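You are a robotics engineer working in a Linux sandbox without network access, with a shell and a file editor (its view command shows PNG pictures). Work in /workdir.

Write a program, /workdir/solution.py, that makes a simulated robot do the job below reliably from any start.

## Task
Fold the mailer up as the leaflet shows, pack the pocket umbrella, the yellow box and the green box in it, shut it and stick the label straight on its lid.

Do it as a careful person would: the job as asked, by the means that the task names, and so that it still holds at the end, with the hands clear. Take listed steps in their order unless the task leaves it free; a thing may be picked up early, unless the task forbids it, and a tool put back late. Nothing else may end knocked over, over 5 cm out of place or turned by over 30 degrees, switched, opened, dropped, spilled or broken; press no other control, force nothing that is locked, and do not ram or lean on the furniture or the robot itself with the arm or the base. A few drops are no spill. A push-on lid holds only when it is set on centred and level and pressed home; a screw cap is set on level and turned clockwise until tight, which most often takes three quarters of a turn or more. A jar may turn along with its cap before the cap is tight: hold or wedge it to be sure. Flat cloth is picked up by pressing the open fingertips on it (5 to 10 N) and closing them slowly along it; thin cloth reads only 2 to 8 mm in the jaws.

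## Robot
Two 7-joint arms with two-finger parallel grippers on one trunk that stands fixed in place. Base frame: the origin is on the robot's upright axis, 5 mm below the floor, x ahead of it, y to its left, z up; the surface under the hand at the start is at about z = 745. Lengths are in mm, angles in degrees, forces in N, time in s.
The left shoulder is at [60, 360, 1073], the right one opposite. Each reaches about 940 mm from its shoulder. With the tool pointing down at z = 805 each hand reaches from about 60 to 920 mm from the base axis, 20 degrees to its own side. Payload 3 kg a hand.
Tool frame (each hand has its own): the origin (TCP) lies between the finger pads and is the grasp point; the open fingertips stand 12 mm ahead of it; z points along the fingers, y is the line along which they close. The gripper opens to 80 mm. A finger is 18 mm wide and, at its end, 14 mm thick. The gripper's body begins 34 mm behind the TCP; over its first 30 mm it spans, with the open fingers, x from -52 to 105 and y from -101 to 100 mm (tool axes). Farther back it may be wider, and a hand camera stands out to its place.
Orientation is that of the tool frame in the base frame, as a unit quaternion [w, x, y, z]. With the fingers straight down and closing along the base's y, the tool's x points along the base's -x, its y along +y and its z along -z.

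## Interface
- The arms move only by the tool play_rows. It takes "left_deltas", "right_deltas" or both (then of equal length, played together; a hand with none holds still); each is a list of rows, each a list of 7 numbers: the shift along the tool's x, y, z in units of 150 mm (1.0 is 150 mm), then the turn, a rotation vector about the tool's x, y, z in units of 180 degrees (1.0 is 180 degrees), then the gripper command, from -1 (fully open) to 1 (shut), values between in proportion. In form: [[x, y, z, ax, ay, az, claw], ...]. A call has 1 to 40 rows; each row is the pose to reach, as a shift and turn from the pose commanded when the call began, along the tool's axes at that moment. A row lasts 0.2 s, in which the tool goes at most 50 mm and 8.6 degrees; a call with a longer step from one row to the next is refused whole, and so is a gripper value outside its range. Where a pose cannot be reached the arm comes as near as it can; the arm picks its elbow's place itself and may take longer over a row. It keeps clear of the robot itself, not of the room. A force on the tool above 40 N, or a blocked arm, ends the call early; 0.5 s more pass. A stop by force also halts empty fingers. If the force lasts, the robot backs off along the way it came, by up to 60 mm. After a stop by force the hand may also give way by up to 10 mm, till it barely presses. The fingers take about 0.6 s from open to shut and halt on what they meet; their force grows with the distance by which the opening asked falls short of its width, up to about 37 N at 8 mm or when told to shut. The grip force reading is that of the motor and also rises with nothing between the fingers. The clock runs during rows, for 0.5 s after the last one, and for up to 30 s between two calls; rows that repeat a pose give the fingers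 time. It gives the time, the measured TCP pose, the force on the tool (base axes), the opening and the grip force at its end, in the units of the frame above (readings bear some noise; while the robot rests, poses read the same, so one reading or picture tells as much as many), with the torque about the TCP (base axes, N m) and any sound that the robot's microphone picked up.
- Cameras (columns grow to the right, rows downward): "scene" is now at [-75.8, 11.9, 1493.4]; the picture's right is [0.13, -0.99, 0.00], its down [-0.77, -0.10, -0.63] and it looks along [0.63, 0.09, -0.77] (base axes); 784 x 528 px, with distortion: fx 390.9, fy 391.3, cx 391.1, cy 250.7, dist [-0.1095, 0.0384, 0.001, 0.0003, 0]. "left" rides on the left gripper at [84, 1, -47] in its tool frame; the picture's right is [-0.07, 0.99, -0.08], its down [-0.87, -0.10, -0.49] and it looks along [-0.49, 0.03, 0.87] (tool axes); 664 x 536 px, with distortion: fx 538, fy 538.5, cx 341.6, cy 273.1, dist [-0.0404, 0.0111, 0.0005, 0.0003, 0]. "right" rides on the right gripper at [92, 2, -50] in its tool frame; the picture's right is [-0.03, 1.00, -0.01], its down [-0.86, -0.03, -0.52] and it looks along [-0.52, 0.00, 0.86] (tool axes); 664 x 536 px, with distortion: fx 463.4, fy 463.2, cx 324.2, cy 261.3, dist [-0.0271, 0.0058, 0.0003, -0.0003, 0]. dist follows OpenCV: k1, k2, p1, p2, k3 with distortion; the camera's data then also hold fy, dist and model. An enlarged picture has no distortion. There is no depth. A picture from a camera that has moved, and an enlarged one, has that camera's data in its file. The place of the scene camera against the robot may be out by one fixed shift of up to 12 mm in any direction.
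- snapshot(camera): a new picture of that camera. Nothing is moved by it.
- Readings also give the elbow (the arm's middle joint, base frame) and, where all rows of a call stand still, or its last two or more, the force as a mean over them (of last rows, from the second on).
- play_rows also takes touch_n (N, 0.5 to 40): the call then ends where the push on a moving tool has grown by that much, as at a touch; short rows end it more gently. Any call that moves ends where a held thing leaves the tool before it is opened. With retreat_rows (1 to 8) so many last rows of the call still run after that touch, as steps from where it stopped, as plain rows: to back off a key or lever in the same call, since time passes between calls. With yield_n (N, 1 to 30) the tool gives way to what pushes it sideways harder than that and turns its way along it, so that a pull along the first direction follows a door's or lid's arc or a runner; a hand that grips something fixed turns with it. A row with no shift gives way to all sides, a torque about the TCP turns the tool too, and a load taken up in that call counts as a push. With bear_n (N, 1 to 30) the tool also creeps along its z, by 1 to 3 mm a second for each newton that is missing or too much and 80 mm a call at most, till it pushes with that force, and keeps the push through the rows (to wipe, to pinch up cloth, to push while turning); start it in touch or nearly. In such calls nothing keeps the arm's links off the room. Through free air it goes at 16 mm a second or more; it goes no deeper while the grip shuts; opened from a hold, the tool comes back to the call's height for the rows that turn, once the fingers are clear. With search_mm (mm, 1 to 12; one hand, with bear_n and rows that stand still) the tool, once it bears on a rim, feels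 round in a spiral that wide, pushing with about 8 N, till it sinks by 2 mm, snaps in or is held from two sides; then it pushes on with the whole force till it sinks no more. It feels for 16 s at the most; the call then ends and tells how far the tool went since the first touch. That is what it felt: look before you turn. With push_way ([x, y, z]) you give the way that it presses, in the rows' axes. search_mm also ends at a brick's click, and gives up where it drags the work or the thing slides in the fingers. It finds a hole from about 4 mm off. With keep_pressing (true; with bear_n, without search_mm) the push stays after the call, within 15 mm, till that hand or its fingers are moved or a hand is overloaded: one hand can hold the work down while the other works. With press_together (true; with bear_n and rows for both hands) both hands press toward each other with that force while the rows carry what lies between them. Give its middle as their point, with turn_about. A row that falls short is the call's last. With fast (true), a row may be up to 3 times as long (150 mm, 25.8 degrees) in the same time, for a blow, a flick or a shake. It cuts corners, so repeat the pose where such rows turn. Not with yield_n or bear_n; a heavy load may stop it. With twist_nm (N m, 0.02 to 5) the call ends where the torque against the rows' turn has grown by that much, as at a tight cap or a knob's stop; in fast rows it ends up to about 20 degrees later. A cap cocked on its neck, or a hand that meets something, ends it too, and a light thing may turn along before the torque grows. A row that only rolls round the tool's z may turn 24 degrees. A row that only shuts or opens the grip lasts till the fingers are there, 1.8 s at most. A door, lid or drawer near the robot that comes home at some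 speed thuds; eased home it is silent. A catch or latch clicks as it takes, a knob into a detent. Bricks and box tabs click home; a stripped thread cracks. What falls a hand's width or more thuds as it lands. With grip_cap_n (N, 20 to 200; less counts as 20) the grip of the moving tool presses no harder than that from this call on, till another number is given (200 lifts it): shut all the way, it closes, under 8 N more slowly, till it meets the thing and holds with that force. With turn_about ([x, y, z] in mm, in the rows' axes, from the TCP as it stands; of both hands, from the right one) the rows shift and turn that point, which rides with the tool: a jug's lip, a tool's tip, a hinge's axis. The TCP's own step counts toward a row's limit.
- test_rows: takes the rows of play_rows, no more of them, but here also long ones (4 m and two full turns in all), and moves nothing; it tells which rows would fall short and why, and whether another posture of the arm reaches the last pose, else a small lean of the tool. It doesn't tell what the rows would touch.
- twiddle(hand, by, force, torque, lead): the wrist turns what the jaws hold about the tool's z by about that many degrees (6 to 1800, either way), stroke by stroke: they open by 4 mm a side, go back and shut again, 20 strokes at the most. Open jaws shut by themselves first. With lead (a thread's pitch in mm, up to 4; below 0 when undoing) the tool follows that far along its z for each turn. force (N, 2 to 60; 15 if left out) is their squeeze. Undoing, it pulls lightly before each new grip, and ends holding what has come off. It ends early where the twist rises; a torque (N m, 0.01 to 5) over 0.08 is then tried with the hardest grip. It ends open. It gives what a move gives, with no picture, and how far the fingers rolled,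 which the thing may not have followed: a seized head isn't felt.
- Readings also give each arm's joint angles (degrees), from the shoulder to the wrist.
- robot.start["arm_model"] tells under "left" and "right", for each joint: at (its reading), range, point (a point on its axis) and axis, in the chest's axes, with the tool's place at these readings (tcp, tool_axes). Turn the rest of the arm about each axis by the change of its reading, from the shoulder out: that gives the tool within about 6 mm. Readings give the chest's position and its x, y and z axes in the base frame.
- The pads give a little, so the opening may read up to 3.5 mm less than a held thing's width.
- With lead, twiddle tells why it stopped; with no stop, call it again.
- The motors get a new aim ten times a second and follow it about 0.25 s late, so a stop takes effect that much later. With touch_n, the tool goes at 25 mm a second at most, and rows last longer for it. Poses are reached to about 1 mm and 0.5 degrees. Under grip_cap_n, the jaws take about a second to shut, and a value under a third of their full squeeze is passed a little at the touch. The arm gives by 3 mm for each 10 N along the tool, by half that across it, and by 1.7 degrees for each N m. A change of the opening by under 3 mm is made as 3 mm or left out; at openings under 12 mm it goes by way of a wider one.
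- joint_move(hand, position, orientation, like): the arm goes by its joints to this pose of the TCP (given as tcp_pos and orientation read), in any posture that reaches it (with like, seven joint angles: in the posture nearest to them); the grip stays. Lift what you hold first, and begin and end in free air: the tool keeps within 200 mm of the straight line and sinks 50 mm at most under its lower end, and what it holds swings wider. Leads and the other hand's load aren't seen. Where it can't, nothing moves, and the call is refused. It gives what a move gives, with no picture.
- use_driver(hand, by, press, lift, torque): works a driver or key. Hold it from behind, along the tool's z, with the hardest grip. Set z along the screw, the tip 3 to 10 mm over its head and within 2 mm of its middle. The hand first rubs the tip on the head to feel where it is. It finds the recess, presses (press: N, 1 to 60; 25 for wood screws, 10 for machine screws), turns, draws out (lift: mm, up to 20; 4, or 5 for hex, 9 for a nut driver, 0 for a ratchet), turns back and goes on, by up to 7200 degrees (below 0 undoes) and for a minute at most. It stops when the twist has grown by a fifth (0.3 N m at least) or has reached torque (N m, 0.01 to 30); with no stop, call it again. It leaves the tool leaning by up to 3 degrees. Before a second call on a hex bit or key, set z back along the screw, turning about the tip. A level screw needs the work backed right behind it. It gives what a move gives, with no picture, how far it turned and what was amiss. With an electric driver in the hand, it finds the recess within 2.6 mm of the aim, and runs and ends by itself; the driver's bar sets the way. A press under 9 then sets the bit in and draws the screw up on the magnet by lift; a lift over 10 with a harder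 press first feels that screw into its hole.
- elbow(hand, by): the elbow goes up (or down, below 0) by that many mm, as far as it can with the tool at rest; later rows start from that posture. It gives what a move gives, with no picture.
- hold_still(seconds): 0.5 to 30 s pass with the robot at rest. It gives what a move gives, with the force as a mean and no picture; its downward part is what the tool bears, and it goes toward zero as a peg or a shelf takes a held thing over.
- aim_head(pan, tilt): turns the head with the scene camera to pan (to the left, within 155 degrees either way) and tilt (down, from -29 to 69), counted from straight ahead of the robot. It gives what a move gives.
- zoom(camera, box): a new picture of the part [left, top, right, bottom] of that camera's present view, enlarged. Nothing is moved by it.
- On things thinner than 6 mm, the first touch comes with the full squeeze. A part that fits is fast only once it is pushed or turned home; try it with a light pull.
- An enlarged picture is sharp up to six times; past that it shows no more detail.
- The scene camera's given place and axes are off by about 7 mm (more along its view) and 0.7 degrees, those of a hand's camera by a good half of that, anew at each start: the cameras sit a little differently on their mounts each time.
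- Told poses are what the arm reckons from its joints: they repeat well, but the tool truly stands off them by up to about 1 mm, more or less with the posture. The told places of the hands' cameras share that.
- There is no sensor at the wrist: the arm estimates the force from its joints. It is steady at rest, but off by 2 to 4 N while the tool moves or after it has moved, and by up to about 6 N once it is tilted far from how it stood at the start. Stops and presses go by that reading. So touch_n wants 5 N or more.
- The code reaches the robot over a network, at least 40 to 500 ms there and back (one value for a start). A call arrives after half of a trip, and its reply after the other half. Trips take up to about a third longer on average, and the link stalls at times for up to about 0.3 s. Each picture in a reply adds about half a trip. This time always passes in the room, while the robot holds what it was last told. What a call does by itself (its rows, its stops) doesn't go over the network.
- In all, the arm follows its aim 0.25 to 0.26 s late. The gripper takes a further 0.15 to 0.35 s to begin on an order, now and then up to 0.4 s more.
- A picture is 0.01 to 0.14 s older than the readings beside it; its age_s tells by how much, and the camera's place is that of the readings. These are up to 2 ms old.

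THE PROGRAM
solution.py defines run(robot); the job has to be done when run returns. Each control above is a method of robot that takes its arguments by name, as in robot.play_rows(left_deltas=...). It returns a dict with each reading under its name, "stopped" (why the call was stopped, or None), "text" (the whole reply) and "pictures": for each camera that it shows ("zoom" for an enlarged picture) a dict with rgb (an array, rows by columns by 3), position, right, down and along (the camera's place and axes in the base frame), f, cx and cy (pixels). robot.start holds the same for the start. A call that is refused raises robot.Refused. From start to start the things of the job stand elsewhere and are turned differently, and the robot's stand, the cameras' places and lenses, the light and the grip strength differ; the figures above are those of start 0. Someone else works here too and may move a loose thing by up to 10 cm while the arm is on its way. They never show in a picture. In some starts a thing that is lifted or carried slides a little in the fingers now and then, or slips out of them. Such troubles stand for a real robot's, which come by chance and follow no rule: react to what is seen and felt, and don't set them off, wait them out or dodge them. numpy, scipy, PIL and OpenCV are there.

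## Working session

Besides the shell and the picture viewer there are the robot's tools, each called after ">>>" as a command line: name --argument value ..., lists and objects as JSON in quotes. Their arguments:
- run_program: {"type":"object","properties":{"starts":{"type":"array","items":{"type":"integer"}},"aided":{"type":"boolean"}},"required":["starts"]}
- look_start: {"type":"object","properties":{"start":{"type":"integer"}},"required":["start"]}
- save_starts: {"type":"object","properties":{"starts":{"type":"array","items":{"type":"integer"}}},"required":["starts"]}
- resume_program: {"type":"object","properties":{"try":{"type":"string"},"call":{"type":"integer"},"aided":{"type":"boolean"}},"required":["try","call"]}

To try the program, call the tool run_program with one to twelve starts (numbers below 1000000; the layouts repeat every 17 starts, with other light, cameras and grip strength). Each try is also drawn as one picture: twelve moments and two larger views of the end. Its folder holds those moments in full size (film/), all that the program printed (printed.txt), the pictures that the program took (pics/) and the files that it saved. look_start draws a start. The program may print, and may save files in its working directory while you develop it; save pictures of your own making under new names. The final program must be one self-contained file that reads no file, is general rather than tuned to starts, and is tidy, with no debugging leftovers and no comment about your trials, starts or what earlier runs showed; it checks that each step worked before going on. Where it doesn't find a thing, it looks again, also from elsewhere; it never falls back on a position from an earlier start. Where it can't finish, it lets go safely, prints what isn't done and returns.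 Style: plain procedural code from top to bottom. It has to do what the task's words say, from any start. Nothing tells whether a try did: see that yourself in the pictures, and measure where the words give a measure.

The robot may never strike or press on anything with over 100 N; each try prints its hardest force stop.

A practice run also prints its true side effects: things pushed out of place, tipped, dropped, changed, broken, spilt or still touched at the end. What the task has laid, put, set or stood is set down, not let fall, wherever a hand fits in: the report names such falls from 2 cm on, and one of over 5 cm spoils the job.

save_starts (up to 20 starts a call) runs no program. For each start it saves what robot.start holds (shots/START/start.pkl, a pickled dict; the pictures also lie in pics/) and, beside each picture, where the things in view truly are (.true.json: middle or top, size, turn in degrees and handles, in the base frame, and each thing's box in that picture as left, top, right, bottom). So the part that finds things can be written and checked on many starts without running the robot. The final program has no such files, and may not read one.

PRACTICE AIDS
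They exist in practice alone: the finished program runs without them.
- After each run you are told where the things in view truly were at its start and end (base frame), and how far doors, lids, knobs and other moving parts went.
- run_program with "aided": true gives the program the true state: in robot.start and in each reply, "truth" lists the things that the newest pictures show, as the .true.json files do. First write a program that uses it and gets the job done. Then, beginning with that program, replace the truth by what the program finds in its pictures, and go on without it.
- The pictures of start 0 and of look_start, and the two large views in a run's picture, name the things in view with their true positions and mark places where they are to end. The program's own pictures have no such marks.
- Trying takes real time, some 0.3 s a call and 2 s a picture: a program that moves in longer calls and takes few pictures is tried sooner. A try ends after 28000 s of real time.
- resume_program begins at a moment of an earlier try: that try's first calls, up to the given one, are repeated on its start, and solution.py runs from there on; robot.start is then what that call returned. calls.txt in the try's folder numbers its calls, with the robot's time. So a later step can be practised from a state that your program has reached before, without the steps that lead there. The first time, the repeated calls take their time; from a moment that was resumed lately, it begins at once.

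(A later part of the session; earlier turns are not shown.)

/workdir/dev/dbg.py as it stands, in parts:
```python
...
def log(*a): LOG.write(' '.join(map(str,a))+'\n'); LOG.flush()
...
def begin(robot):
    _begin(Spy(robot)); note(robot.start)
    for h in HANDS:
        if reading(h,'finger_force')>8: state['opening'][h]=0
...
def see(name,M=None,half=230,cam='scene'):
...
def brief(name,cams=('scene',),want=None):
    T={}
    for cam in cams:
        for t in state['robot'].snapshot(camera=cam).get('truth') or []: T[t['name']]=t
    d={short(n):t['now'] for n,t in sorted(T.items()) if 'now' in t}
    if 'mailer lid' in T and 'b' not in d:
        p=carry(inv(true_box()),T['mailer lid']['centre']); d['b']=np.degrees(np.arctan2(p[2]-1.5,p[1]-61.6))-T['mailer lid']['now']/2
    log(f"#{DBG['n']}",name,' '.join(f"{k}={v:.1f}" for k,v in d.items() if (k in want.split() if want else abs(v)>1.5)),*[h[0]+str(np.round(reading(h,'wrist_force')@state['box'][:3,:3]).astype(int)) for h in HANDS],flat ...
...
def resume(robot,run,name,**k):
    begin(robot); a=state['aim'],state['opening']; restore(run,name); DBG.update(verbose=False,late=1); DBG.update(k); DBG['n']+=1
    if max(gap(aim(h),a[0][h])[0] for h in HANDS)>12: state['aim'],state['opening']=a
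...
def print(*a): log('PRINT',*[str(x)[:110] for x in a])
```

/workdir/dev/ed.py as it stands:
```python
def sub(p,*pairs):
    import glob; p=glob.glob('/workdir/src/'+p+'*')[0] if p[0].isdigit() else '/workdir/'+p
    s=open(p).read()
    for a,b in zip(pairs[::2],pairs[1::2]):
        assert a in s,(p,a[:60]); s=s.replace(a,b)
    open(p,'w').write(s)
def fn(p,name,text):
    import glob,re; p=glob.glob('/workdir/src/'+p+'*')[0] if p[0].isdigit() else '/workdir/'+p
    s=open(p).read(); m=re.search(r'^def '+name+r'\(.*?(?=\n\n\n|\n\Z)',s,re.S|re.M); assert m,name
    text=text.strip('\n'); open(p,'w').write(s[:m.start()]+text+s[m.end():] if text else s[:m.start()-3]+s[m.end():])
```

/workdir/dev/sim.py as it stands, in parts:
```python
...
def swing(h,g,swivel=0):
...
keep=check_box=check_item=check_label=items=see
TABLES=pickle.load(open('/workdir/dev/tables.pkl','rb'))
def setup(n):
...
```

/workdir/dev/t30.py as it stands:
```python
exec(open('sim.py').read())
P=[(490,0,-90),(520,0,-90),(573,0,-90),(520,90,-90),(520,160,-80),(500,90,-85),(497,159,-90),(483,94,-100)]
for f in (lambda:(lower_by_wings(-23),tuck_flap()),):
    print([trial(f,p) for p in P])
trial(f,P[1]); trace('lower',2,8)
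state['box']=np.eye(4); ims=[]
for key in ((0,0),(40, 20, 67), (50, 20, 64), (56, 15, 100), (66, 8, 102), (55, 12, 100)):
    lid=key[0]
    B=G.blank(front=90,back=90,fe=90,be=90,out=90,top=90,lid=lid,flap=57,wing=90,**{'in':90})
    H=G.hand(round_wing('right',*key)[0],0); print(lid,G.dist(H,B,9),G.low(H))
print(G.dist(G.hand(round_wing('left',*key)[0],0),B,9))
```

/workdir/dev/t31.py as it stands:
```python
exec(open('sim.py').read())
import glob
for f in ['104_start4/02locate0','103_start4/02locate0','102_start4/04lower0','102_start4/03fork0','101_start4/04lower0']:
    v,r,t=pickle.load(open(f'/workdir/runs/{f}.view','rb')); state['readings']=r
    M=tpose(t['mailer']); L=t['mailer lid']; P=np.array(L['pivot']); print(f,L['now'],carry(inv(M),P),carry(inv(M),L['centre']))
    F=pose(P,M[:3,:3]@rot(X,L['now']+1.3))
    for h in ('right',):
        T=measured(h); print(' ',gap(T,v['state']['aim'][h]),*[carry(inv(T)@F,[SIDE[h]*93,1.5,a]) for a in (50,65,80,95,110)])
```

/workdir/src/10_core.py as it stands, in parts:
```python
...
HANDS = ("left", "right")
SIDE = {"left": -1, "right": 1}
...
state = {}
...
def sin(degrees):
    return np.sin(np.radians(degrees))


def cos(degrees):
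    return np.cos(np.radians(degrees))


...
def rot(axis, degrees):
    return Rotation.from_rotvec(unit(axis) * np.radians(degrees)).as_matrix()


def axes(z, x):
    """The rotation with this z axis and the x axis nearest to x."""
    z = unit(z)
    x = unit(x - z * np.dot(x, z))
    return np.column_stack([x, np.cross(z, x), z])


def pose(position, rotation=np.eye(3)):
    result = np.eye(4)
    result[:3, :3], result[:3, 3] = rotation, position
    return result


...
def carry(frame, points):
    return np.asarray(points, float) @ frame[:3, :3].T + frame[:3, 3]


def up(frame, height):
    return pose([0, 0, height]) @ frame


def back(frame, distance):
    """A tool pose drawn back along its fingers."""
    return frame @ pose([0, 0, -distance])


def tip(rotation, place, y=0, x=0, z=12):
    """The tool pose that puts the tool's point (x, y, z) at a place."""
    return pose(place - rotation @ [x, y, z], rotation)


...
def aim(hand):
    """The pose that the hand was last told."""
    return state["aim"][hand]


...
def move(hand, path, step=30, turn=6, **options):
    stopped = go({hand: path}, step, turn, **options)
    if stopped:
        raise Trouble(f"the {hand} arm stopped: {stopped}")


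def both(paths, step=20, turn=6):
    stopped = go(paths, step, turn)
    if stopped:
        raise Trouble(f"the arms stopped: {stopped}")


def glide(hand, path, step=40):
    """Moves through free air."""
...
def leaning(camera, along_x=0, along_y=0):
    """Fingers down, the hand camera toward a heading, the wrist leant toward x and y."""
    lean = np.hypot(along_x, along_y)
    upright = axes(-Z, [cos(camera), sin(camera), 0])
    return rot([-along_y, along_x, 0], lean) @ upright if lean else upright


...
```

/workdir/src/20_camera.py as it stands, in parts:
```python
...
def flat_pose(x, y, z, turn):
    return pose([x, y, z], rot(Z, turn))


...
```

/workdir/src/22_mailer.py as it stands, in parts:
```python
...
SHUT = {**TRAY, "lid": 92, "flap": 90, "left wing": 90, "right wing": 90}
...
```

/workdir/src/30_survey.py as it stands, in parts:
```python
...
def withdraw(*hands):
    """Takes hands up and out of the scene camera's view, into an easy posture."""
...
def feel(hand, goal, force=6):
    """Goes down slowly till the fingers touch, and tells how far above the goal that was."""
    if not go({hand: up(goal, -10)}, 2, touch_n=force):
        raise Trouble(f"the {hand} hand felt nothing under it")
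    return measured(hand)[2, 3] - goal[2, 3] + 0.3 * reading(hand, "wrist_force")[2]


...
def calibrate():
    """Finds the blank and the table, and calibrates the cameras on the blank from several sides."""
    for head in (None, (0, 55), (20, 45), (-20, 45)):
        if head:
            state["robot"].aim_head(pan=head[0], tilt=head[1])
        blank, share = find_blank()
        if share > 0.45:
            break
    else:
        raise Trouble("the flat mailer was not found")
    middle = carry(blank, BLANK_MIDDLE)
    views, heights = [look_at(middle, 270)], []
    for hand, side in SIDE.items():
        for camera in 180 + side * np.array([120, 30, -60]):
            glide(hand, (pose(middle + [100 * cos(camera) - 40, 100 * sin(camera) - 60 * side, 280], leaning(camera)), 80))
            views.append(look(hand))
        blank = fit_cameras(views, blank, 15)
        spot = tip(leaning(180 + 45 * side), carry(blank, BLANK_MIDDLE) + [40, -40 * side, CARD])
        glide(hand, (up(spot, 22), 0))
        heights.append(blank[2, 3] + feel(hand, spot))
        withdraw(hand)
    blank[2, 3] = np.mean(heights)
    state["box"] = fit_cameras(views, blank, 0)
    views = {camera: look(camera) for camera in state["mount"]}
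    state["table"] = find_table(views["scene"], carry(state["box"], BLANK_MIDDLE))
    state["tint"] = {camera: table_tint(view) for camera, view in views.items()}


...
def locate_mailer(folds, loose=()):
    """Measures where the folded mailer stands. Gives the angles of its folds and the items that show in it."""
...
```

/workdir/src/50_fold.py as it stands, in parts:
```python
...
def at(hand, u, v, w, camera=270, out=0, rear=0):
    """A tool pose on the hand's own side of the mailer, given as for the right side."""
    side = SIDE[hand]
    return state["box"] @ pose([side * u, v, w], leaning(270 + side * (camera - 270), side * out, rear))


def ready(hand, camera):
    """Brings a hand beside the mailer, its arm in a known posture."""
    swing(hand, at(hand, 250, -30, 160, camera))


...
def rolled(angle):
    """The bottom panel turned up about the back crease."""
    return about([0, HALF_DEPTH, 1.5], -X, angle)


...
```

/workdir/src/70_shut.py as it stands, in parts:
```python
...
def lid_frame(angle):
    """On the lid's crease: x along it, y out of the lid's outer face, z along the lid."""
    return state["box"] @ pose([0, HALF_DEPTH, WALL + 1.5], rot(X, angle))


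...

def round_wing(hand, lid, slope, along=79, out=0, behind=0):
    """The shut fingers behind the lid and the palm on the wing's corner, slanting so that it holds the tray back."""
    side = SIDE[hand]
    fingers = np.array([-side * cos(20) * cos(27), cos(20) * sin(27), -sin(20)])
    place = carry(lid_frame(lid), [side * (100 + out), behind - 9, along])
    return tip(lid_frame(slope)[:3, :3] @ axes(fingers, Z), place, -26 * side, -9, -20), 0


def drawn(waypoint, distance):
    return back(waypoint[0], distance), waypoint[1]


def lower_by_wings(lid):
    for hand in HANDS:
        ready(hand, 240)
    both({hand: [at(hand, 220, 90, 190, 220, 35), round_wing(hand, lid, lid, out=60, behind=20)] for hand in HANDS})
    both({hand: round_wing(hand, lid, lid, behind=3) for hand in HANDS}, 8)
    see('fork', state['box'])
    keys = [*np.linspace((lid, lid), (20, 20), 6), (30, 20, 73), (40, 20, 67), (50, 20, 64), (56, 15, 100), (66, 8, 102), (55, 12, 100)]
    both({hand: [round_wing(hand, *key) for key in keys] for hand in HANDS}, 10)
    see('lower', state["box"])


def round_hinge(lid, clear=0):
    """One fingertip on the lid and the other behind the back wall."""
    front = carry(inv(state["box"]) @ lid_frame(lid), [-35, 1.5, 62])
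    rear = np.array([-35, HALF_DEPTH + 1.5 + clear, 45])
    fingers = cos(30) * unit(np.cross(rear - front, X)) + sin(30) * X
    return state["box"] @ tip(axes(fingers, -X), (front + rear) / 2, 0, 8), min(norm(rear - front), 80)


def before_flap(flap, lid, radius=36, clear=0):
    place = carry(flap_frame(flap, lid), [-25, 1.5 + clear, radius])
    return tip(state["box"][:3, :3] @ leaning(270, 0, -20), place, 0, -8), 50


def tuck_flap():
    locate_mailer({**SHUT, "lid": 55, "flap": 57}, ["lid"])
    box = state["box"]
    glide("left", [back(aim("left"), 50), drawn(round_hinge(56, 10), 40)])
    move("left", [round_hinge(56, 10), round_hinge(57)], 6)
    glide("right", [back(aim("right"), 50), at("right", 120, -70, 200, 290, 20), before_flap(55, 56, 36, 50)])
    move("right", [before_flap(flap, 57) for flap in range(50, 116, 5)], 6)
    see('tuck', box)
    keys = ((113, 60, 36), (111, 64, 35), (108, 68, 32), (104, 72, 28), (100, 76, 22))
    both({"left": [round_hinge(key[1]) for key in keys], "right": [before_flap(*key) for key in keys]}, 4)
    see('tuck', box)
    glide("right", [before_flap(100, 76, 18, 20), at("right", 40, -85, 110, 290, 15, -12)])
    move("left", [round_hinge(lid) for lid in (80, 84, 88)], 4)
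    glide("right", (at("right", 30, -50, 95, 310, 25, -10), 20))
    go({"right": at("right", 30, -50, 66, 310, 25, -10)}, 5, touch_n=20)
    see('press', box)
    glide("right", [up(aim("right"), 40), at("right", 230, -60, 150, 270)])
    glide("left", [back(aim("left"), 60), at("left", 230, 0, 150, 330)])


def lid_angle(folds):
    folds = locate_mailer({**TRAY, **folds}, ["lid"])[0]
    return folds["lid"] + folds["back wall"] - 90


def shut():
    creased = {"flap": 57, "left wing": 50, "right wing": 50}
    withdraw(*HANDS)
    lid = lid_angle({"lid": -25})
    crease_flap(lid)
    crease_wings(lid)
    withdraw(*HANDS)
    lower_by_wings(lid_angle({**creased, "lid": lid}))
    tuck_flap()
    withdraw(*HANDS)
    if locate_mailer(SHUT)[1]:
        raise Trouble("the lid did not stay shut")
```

```bash
cd /workdir/dev; sed -i 's/T=measured(h);/q=r[h+"_orientation"]; T=pose(r[h+"_tcp_pos"],Rotation.from_quat(q[1:]+q[:1]).as_matrix());/' t31.py; python3 t31.py
```

```text
104_start4/02locate0 38.8 [ 0.1 61.  60. ] [  0.4  22.  106. ]
  [1.2 0.3] [-19.5  -7.1   2.1] [ -8.2 -13.3  -5.6] [  3.1 -19.6 -13.2] [ 14.4 -25.8 -20.9] [ 25.6 -32.  -28.6]
103_start4/02locate0 46.6 [ 1. 60. 60.] [  0.  16. 100.]
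  [4.5 0.6] [ -9.8 -12.1  -6.9] [  1.8 -18.6 -13.8] [ 13.4 -25.  -20.8] [ 25.  -31.5 -27.7] [ 36.7 -38.  -34.6]
102_start4/04lower0 35.5 [ 0. 60. 60.] [  0.  25. 108.]
  [10.3  0.6] [-13.1 -11.4  -3.9] [  0.  -15.4 -10. ] [ 13.2 -19.4 -16.1] [ 26.3 -23.4 -22.2] [ 39.4 -27.4 -28.3]
102_start4/03fork0 -26.6 [ 0. 62. 60.] [  0.  90. 113.]
  [2.9 0.4] [-33.8 -26.4  -4.5] [-19.6 -25.7  -9.4] [ -5.5 -25.  -14.3] [  8.7 -24.3 -19.2] [ 22.8 -23.6 -24.2]
101_start4/04lower0 38.1 [ 0. 60. 60.] [  0.4  22.  106. ]
  [1.7 0.6] [-31.6  -9.8  -1.8] [-18.4 -13.4  -7.9] [ -5.2 -16.9 -14. ] [  8.1 -20.4 -20.2] [ 21.3 -23.9 -26.3]
```

```bash
cd /workdir; python3 - <<'EOF'
exec(open('/workdir/dev/ed.py').read())
fn('70','round_wing','''def round_wing(hand, lid, slope, along=73, slant=27, out=0, behind=0):
    """The shut fingers behind the lid and the palm on the wing's corner, slanting so that it holds the tray back."""
    side = SIDE[hand]
    fingers = np.array([-side * cos(20) * cos(slant), cos(20) * sin(slant), -sin(20)])
    place = carry(lid_frame(lid), [side * (92 + out), 1.5 + behind, along])
    return tip(lid_frame(slope)[:3, :3] @ axes(fingers, Z), place, -13 * side, -9, -5), 0
''')
fn('70','lower_by_wings','''def lower_by_wings(lid):
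    """Folds the wings in and creases the lid so far down that it keeps them inside the walls."""
    for hand in HANDS:
        ready(hand, 240)
    both({hand: [at(hand, 220, 90, 190, 220, 35), round_wing(hand, lid, lid + 6, out=60, behind=25)] for hand in HANDS})
    both({hand: round_wing(hand, lid, lid + 6, behind=3) for hand in HANDS}, 8)
    see('fork', state['box'])
    keys = [*np.linspace((lid, lid + 6), (14, 20), 6), (22, 20, 67), (30, 19, 63), (37, 15, 62, 24), (42, 12, 62, 10),
            (48, 15, 62, -3), (58, 20, 62, -3), (68, 25, 62, -3), (75, 30, 62, -3)]
    both({hand: [round_wing(hand, *key) for key in keys] for hand in HANDS}, 10)
    see('lower', state["box"])
    both({hand: [round_wing(hand, 58, 20, 62, -3), round_wing(hand, 30, 15, 62, -3), at(hand, 220, 50, 170, 240, 35)]
          for hand in HANDS})
''')
fn('70','tuck_flap',open('/workdir/src/70_shut.py').read().split('def tuck_flap():')[1].split('\n\n\n')[0].join(['def tuck_flap(lid):','\n']))
sub('70','''    locate_mailer({**SHUT, "lid": 55, "flap": 57}, ["lid"])
''','','''    glide("left", [back(aim("left"), 50), drawn(round_hinge(56, 10), 40)])
    move("left", [round_hinge(56, 10), round_hinge(57)], 6)
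    glide("right", [back(aim("right"), 50), at("right", 120, -70, 200, 290, 20), before_flap(55, 56, 36, 50)])
''','''    ready("left", 300)
    ready("right", 270)
    glide("left", [at("left", 150, 70, 200, 330, 20), drawn(round_hinge(lid, 10), 40)])
    move("left", [round_hinge(lid, 10), round_hinge(57)], 6)
    glide("right", [at("right", 120, -70, 200, 290, 20), before_flap(55, 56, 36, 50)])
''','''    tuck_flap()
''','''    withdraw(*HANDS)
    tuck_flap(lid_angle({**SHUT, "lid": 45, "flap": 57}))
''')
t=open('dev/t30.py').read().replace("((0,0),(40, 20, 67), (50, 20, 64), (56, 15, 100), (66, 8, 102), (55, 12, 100))","((0,6),(30, 19, 63), (37, 15, 62, 24), (42, 12, 62, 10),(48, 15, 62, -3),(75, 30, 62, -3))").replace("tuck_flap()","withdraw(*HANDS),tuck_flap(45)")
open('dev/t30.py','w').write(t)
EOF
cd dev; python3 t30.py | grep -v ^lower; cd ..; cat > dev/e34.py <<'EOF'
def B(n): brief(n,('scene','left','right'),'wL wR lid flap')
def run(robot):
    resume(robot,'098_start4','pack',n=310,loc=1,verbose=True); lid=lid_angle({"flap": 57, "left wing": 50, "right wing": 50,"lid": -20})
    lower_by_wings(lid); withdraw(*HANDS); DBG['verbose']=False
    tuck_flap(lid_angle({**SHUT, "lid": 45, "flap": 57}))
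EOF
dev/mk e34
```

```text
Traceback (most recent call last):
  File "/workdir/dev/t30.py", line 4, in <module>
    print([trial(f,p) for p in P])
           ~~~~~^^^^^
  File "<string>", line 78, in trial
  File "/workdir/dev/t30.py", line 3, in <lambda>
    for f in (lambda:(lower_by_wings(-23),withdraw(*HANDS),tuck_flap(45)),):
                                          ~~~~~~~~^^^^^^^^
  File "<string>", line 7, in withdraw
KeyError: 'table'
```

>>> resume_program --try "102_start4" --call 310 --aided true

```text
start 4: the program ran to its end; ended at 728 s after 33 calls; force stops 0; side effects: none; picture: runs/105_start4/film.png
truly, at the start (base frame, mm): mailer middle [504.0, 141.0, 744.0], turned -97.0 degrees; pocket umbrella middle [662.0, 352.0, 755.0], turned -125.0 degrees; mailer inside top [508.0, 140.0, 745.0], turned -97.0 degrees; yellow box middle [433.0, -137.0, 753.0], turned 158.0 degrees; green box middle [441.0, 425.0, 754.0], turned -64.0 degrees; label middle [566.0, -255.0, 817.0], turned -107.0 degrees; mailer right inner wall middle [481.0, -55.0, 744.0], turned to 0.0 degrees (shut 90.0, open 0.0); mailer right front ear middle [401.0, 25.0, 744.0], turned to -0.0 degrees (shut 90.0, open 0.0); mailer right wall top middle [485.0, -23.0, 744.0], turned to 0.0 degrees (shut 90.0, open 0.0); mailer right outer wall middle [489.0, 9.0, 744.0], turned to 0.0 degrees (shut 90.0, open 0.0); mailer left front ear middle [431.0, 278.0, 744.0], turned to -0.0 degrees (shut 90.0, open 0.0); mailer right back ear middle [578.0, 4.0, 744.0], turned to 0.0 degrees (shut 90.0, open 0.0); mailer left wall top middle [524.0, 304.0, 744.0], turned to 0.0 degrees (shut 90.0, open 0.0); mailer left inner wall middle [527.0, 336.0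, 744.0], turned to 0.0 degrees (shut 90.0, open 0.0); mailer left outer wall middle [520.0, 272.0, 744.0], turned to -0.0 degrees (shut 90.0, open 0.0); mailer front wall middle [415.0, 151.0, 744.0], turned to 0.0 degrees (shut 90.0, open 0.0)
truly, at the end (base frame, mm): mailer middle [511.0, 82.0, 744.0], turned -90.0 degrees; pocket umbrella middle [536.0, 80.0, 758.0], turned 93.0 degrees; mailer inside top [515.0, 82.0, 745.0], turned -90.0 degrees; yellow box middle [485.0, 127.0, 756.0], turned 91.0 degrees; green box middle [480.0, 36.0, 757.0], turned -90.0 degrees; label middle [566.0, -255.0, 817.0], turned -107.0 degrees; mailer left wall top middle [511.0, 182.0, 802.0], turned to 89.9 degrees (shut 90.0, open 0.0); mailer right wall top middle [511.0, -18.0, 802.0], turned to 88.9 degrees (shut 90.0, open 0.0); mailer left outer wall middle [511.0, 186.0, 773.0], turned to 89.5 degrees (shut 90.0, open 0.0); mailer left lid wing middle [511.0, 175.0, 778.0], turned to 88.9 degrees (shut 90.0, open 0.0); mailer left inner wall middle [511.0, 179.0, 773.0], turned to 89.4 degrees (shut 90.0, open 0.0); mailer right front ear middle [477.0, -18.0, 772.0], turned to 89.5 degrees (shut 90.0, open 0.0); mailer left front ear middle [476.0, 182.0, 772.0], turned to 89.5 degrees (shut 90.0, open 0.0); mailer right outer wall middle [511.0, -21.0, 773.0], turned to 89.5 degrees (shut 90.0, open 0.0); mailer right lid wing middle [511.0, -10.0, 778.0], turned to 88.9 degrees (shut 90.0, open 0.0); mailer right inner wall middle [511.0, -14.0, 774.0], turned to 90.3 degrees (shut 90.0, open 0.0)
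truly, parts that move: mailer right inner wall turns from 90 (shut) to 0 (open) degrees: 0 at the start, 0 to 90.3 on the way, 90.3 at the end; mailer right front ear turns from 90 (shut) to 0 (open) degrees: -0 at the start, -0 to 89.5 on the way, 89.5 at the end; mailer right wall top turns from 90 (shut) to 0 (open) degrees: 0 at the start, 0 to 88.9 on the way, 88.9 at the end; mailer right outer wall turns from 90 (shut) to 0 (open) degrees: 0 at the start, 0 to 89.5 on the way, 89.5 at the end; mailer left front ear turns from 90 (shut) to 0 (open) degrees: -0 at the start, -0 to 89.5 on the way, 89.5 at the end; mailer right back ear turns from 90 (shut) to 0 (open) degrees: 0 at the start, 0 to 89.6 on the way, 89.6 at the end; mailer left wall top turns from 90 (shut) to 0 (open) degrees: 0 at the start, 0 to 89.9 on the way, 89.9 at the end; mailer left inner wall turns from 90 (shut) to 0 (open) degrees: 0 at the start, 0 to 89.4 on the way, 89.4 at the end
```

```bash
cd /workdir; W=260 dev/lg
```

```text
/workdir/runs/105_start4
#312 locate [517.  81. -90.] 0.65 err [-0.4 -0.9  0.5 -0.4] lid=-20/-22.6
 #315 lower_by_wings l e[0.8 0.3] F[-2  0 -3] g0.0 r e[1.1 0.2] F[-1  3  2] g0.0  
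 #316 lower_by_wings l e[6.2 0.4] F[-2 11 -3] g0.0 r e[6.7 0.2] F[  0 -11   0] g0.0  
#318 pic 02fork wL=85.3 lid=-24.0 wR=83.4 flap=56.8 ('at', [0, 1, 0], 0)
 #319 lower_by_wings l e[1.  0.3] F[-2  3  2] g0.0 r e[0.7 0.1] F[0 3 2] g0.0  
#320 pic 03lower wL=88.5 wR=88.5 ('at', [0, -4, 0], 0)
 #321 lower_by_wings l e[0.6 0.4] F[-1  0 -1] g0.0 r e[0.8 0.4] F[1 1 1] g0.0  
 #322 withdraw l e[0.6 0.4] F[-2  0  0] g0.0 r e[1.1 0.4] F[1 3 1] g0.0  
#325 locate [511.  82. -90.] 0.51 err [-0.7 -1.   0.5  0.1] lid=47/47.4
#332 pic 05tuck b=91.1 wL=87.9 lid=55.3 wR=87.9 flap=116.8 ('at', [1, 1, 0], 0)
#334 pic 06tuck b=91.3 wL=88.4 lid=72.9 wR=88.4 flap=105.5 ('at', [0, 1, 0], 0)
#339 pic 07press b=91.1 wL=88.9 lid=91.1 flap=88.4 ('at', [0, 0, 0], 0)
```

```bash
cd /workdir; python3 - <<'EOF'
exec(open('/workdir/dev/ed.py').read())
sub('70','out=60, behind=25','out=60, behind=30','lid + 6, behind=3)','lid + 6, behind=12)')
sub('30','up(goal, -10)','up(goal, -25)','up(spot, 22)','up(spot, 28)')
import pickle,numpy as np
T=pickle.load(open('dev/tables.pkl','rb'))
for n in range(17): print(n,int(T[n][0,3]),int(T[n][1,3]),round(np.degrees(np.arctan2(T[n][1,0],T[n][0,0]))),int(T[n][0,3]+T[n][1,3]*T[n][1,0]),end=' | ')
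EOF
cat > dev/e35.py <<'EOF'
def test(hand,poses):
    rows=[]
    for g in poses:
        m=inv(aim(hand))@g; rows.append(np.r_[m[:3,3]/150,Rotation.from_matrix(m[:3,:3]).as_rotvec()/np.pi,-1].tolist())
    return state['robot'].test_rows(**{hand+'_deltas':rows})['text']
def run(robot):
    begin(robot); DBG.update(verbose=False); withdraw(*HANDS); first=1
    swing('right',pose([400,-100,950],leaning(0)))
    for edge in (225,250,280):
      for o in (0,20,35,-20):
        out=[]
        for y in (-150,-75,0,60,120,180):
            box=state['box']=flat_pose(edge+100,y+75,735,-90)
            def ue(roll,steep,depth,opening):
                return box@tip(rot(-X,steep)@rot(Z,o)@axes(Y,X),carry(rolled(roll),[75,-119,0]),opening/2,0,12-depth)
            P=[ue(*k) for k in [(0,64,9,80),(5,51,11,80),(10,50,18,80),(15,50,18,50),(25,50,18,40),(35,50,18,40),(45,50,18,40)]]
            t=test('right',[up(pose(-11*X)@P[0],60)]+P)
            if first and 'short' in t: log(t[:600]); first=0
            s=re.findall(r'row (\d+): ([^;]*); short by ([\d.]+)',t)
            out.append(f"{''.join(a[0] for a in s)}:{s[0][1][-5:]}:{max(float(a[2]) for a in s):.0f}" if s else 'ok' if 'every row' in t else t[:60])
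        log(edge,o,*[f'{x:16}' for x in out])
EOF
dev/mk e35
```

```text
0 343 32 -6 339 | 1 328 -50 -6 334 | 2 314 -3 0 314 | 3 326 -2 6 326 | 4 318 91 0 317 | 5 419 -81 1 417 | 6 293 19 7 295 | 7 324 47 -1 323 | 8 249 -19 6 247 | 9 283 107 -1 281 | 10 269 84 -6 260 | 11 226 155 5 240 | 12 390 0 -2 390 | 13 483 -13 0 483 | 14 311 -31 -4 313 | 15 386 6 2 387 | 16 346 -36 4 343 | 
```

>>> run_program --starts '[8]' --aided true

```text
start 8: the program ran to its end; ended at 24 s after 77 calls; force stops 0; side effects: none; picture: runs/106_start8/film.png
truly, at the start (base frame, mm): mailer middle [424.0, -41.0, 732.0], turned -76.0 degrees; pocket umbrella middle [516.0, 371.0, 743.0], turned 130.0 degrees; mailer inside top [428.0, -40.0, 734.0], turned -76.0 degrees; yellow box middle [290.0, 270.0, 741.0], turned -67.0 degrees; green box middle [353.0, -289.0, 742.0], turned 146.0 degrees; label middle [626.0, -342.0, 806.0], turned -96.0 degrees; label feeder middle [664.0, -346.0, 768.0], turned -96.0 degrees; mailer right inner wall middle [473.0, -232.0, 732.0], turned to 0.0 degrees (shut 90.0, open 0.0); mailer left lid wing middle [572.0, 113.0, 732.0], turned to 0.0 degrees (shut 90.0, open 0.0); mailer right wall top middle [465.0, -201.0, 732.0], turned to 0.0 degrees (shut 90.0, open 0.0); mailer right outer wall middle [457.0, -170.0, 732.0], turned to 0.0 degrees (shut 90.0, open 0.0); mailer right back ear middle [542.0, -143.0, 732.0], turned to 0.0 degrees (shut 90.0, open 0.0); mailer left back ear middle [480.0, 104.0, 732.0], turned to 0.0 degrees (shut 90.0, open 0.0); mailer right front ear middle [369.0, -186.0, 732.0], turned to -0.0 degrees (shut 90.0, open 0.0); mailer tuck flap middle [681.0, 24.0, 732.0], turned to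 -0.0 degrees (shut 90.0, open 0.0); mailer right lid wing middle [627.0, -107.0, 732.0], turned to 0.0 degrees (shut 90.0, open 0.0)
truly, at the end (base frame, mm): mailer middle [424.0, -41.0, 732.0], turned -76.0 degrees; pocket umbrella middle [516.0, 371.0, 743.0], turned 130.0 degrees; mailer inside top [428.0, -40.0, 734.0], turned -76.0 degrees; yellow box middle [290.0, 270.0, 741.0], turned -67.0 degrees; green box middle [353.0, -289.0, 742.0], turned 146.0 degrees; label middle [626.0, -342.0, 806.0], turned -96.0 degrees; mailer front wall middle [337.0, -63.0, 732.0], turned to 0.0 degrees (shut 90.0, open 0.0); mailer right outer wall middle [457.0, -170.0, 732.0], turned to 0.0 degrees (shut 90.0, open 0.0); mailer right front ear middle [369.0, -186.0, 732.0], turned to -0.0 degrees (shut 90.0, open 0.0); mailer right wall top middle [465.0, -201.0, 732.0], turned to 0.0 degrees (shut 90.0, open 0.0); mailer back wall middle [512.0, -19.0, 732.0], turned to -0.0 degrees (shut 90.0, open 0.0); mailer right back ear middle [542.0, -143.0, 732.0], turned to 0.0 degrees (shut 90.0, open 0.0); mailer right inner wall middle [473.0, -232.0, 732.0], turned to 0.0 degrees (shut 90.0, open 0.0); mailer left front ear middle [307.0, 60.0, 732.0], turned to -0.0 degrees (shut 90.0, open 0.0); mailer left outer wall middle [392.0, 87.0, 732.0], turned to 0.0 degrees (shut 90.0, open 0.0); mailer left back ear middle [480.0, 104.0, 732.0], turned to 0.0 degrees (shut 90.0, open 0.0)
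truly, parts that move: mailer right inner wall turns from 90 (shut) to 0 (open) degrees: 0 at the start, 0 to 0 on the way, 0 at the end; mailer left lid wing turns from 90 (shut) to 0 (open) degrees: 0 at the start, 0 to 0 on the way, 0 at the end; mailer right wall top turns from 90 (shut) to 0 (open) degrees: 0 at the start, 0 to 0 on the way, 0 at the end; mailer right outer wall turns from 90 (shut) to 0 (open) degrees: 0 at the start, 0 to 0 on the way, 0 at the end; mailer right back ear turns from 90 (shut) to 0 (open) degrees: 0 at the start, 0 to 0 on the way, 0 at the end; mailer left back ear turns from 90 (shut) to 0 (open) degrees: 0 at the start, 0 to 0 on the way, 0 at the end; mailer right front ear turns from 90 (shut) to 0 (open) degrees: -0 at the start, -0 to -0 on the way, -0 at the end; mailer tuck flap turns from 90 (shut) to 0 (open) degrees: -0 at the start, -0 to -0 on the way, -0 at the end
```

```bash
cd /workdir; W=660 dev/lg
```

```text
/workdir/runs/106_start8
225 0 ok               ok               ok               ok               ok               ok              
right hand would fall short: row 1, 2, 3, 4, 5, 6, 7, 8 (row 1: the arm would meet the robot's body; short by 34.0 mm and 13.0 degrees; another posture of the arm reaches the last pose)
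225 20 1: body:34       2: body:4        2: body:4        2: body:4        2: body:4        2: body:4       
225 35 1:lder):19       2:lder):49       2: body:11       2: body:20       2: body:11       2: body:11      
225 -20 2: body:5        2: body:5        2: body:5        2: body:5        2: body:5        1:r arm:43      
250 0 ok               ok               ok               ok               ok               ok              
250 20 1: body:19       3: body:16       3: body:18       3: body:17       3: body:17       3: body:18      
250 35 2: body:57       2:lder):36       2: body:8        2: body:8        2: body:8        2: body:8       
250 -20 3: body:18       3: body:18       3: body:18       3: body:18       3: body:18       1:r arm:21      
280 0 ok               ok               ok               ok               ok               ok              
280 20 ok               ok               ok               3: body:5        ok               ok              
280 35 3:lder):15       3:lder):21       3:lder):12       ok               ok               3: body:6       
280 -20 ok               ok               ok               ok               ok               ok              
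```

```bash
cd /workdir; ls; ls src dev; wc -l src/*.py
```

```text
__pycache__
dev
pics
runs
shots
solution.py
src
start0
dev:
avg.npy
bak
be-1.npz
be1.npz
dbg.py
dry.py
e1.py
e10.py
e11.py
e12.py
e13.py
e14.py
e15.py
e16.py
e17.py
e18.py
e19.py
e2.py
e20.py
e21.py
e22.py
e23.py
e24.py
e25.py
e26.py
e27.py
e28.py
e29.py
e3.py
e30.py
e31.py
e32.py
e33.py
e34.py
e35.py
e4.py
e5.py
e6.py
e7.py
e8.py
e9.py
ed.py
final
geo.py
lay.py
lg
lib0.py
log.txt
mk
mont.py
o1
o2
off.py
rect.py
sim.py
t1.py
t10.py
t11.py
t12.py
t13.py
t14.py
t15.py
t16.py
t17.py
t18.py
t19.py
t2.py
t20.py
t21.py
t22.py
t23.py
t24.py
t25.py
t26.py
t27.py
t28.py
t29.py
t3.py
t30.py
t31.py
t4.py
t5.py
t6.py
t7.py
t8.py
t9.py
tables.pkl
tr.py

src:
10_core.py
20_camera.py
22_mailer.py
24_things.py
30_survey.py
35_room.py
40_start.py
50_fold.py
60_pack.py
70_shut.py
80_label.py
90_job.py
  236 src/10_core.py
  118 src/20_camera.py
  140 src/22_mailer.py
  157 src/24_things.py
  100 src/30_survey.py
  111 src/35_room.py
  155 src/40_start.py
  227 src/50_fold.py
   69 src/60_pack.py
  134 src/70_shut.py
   62 src/80_label.py
   29 src/90_job.py
 1538 total
```

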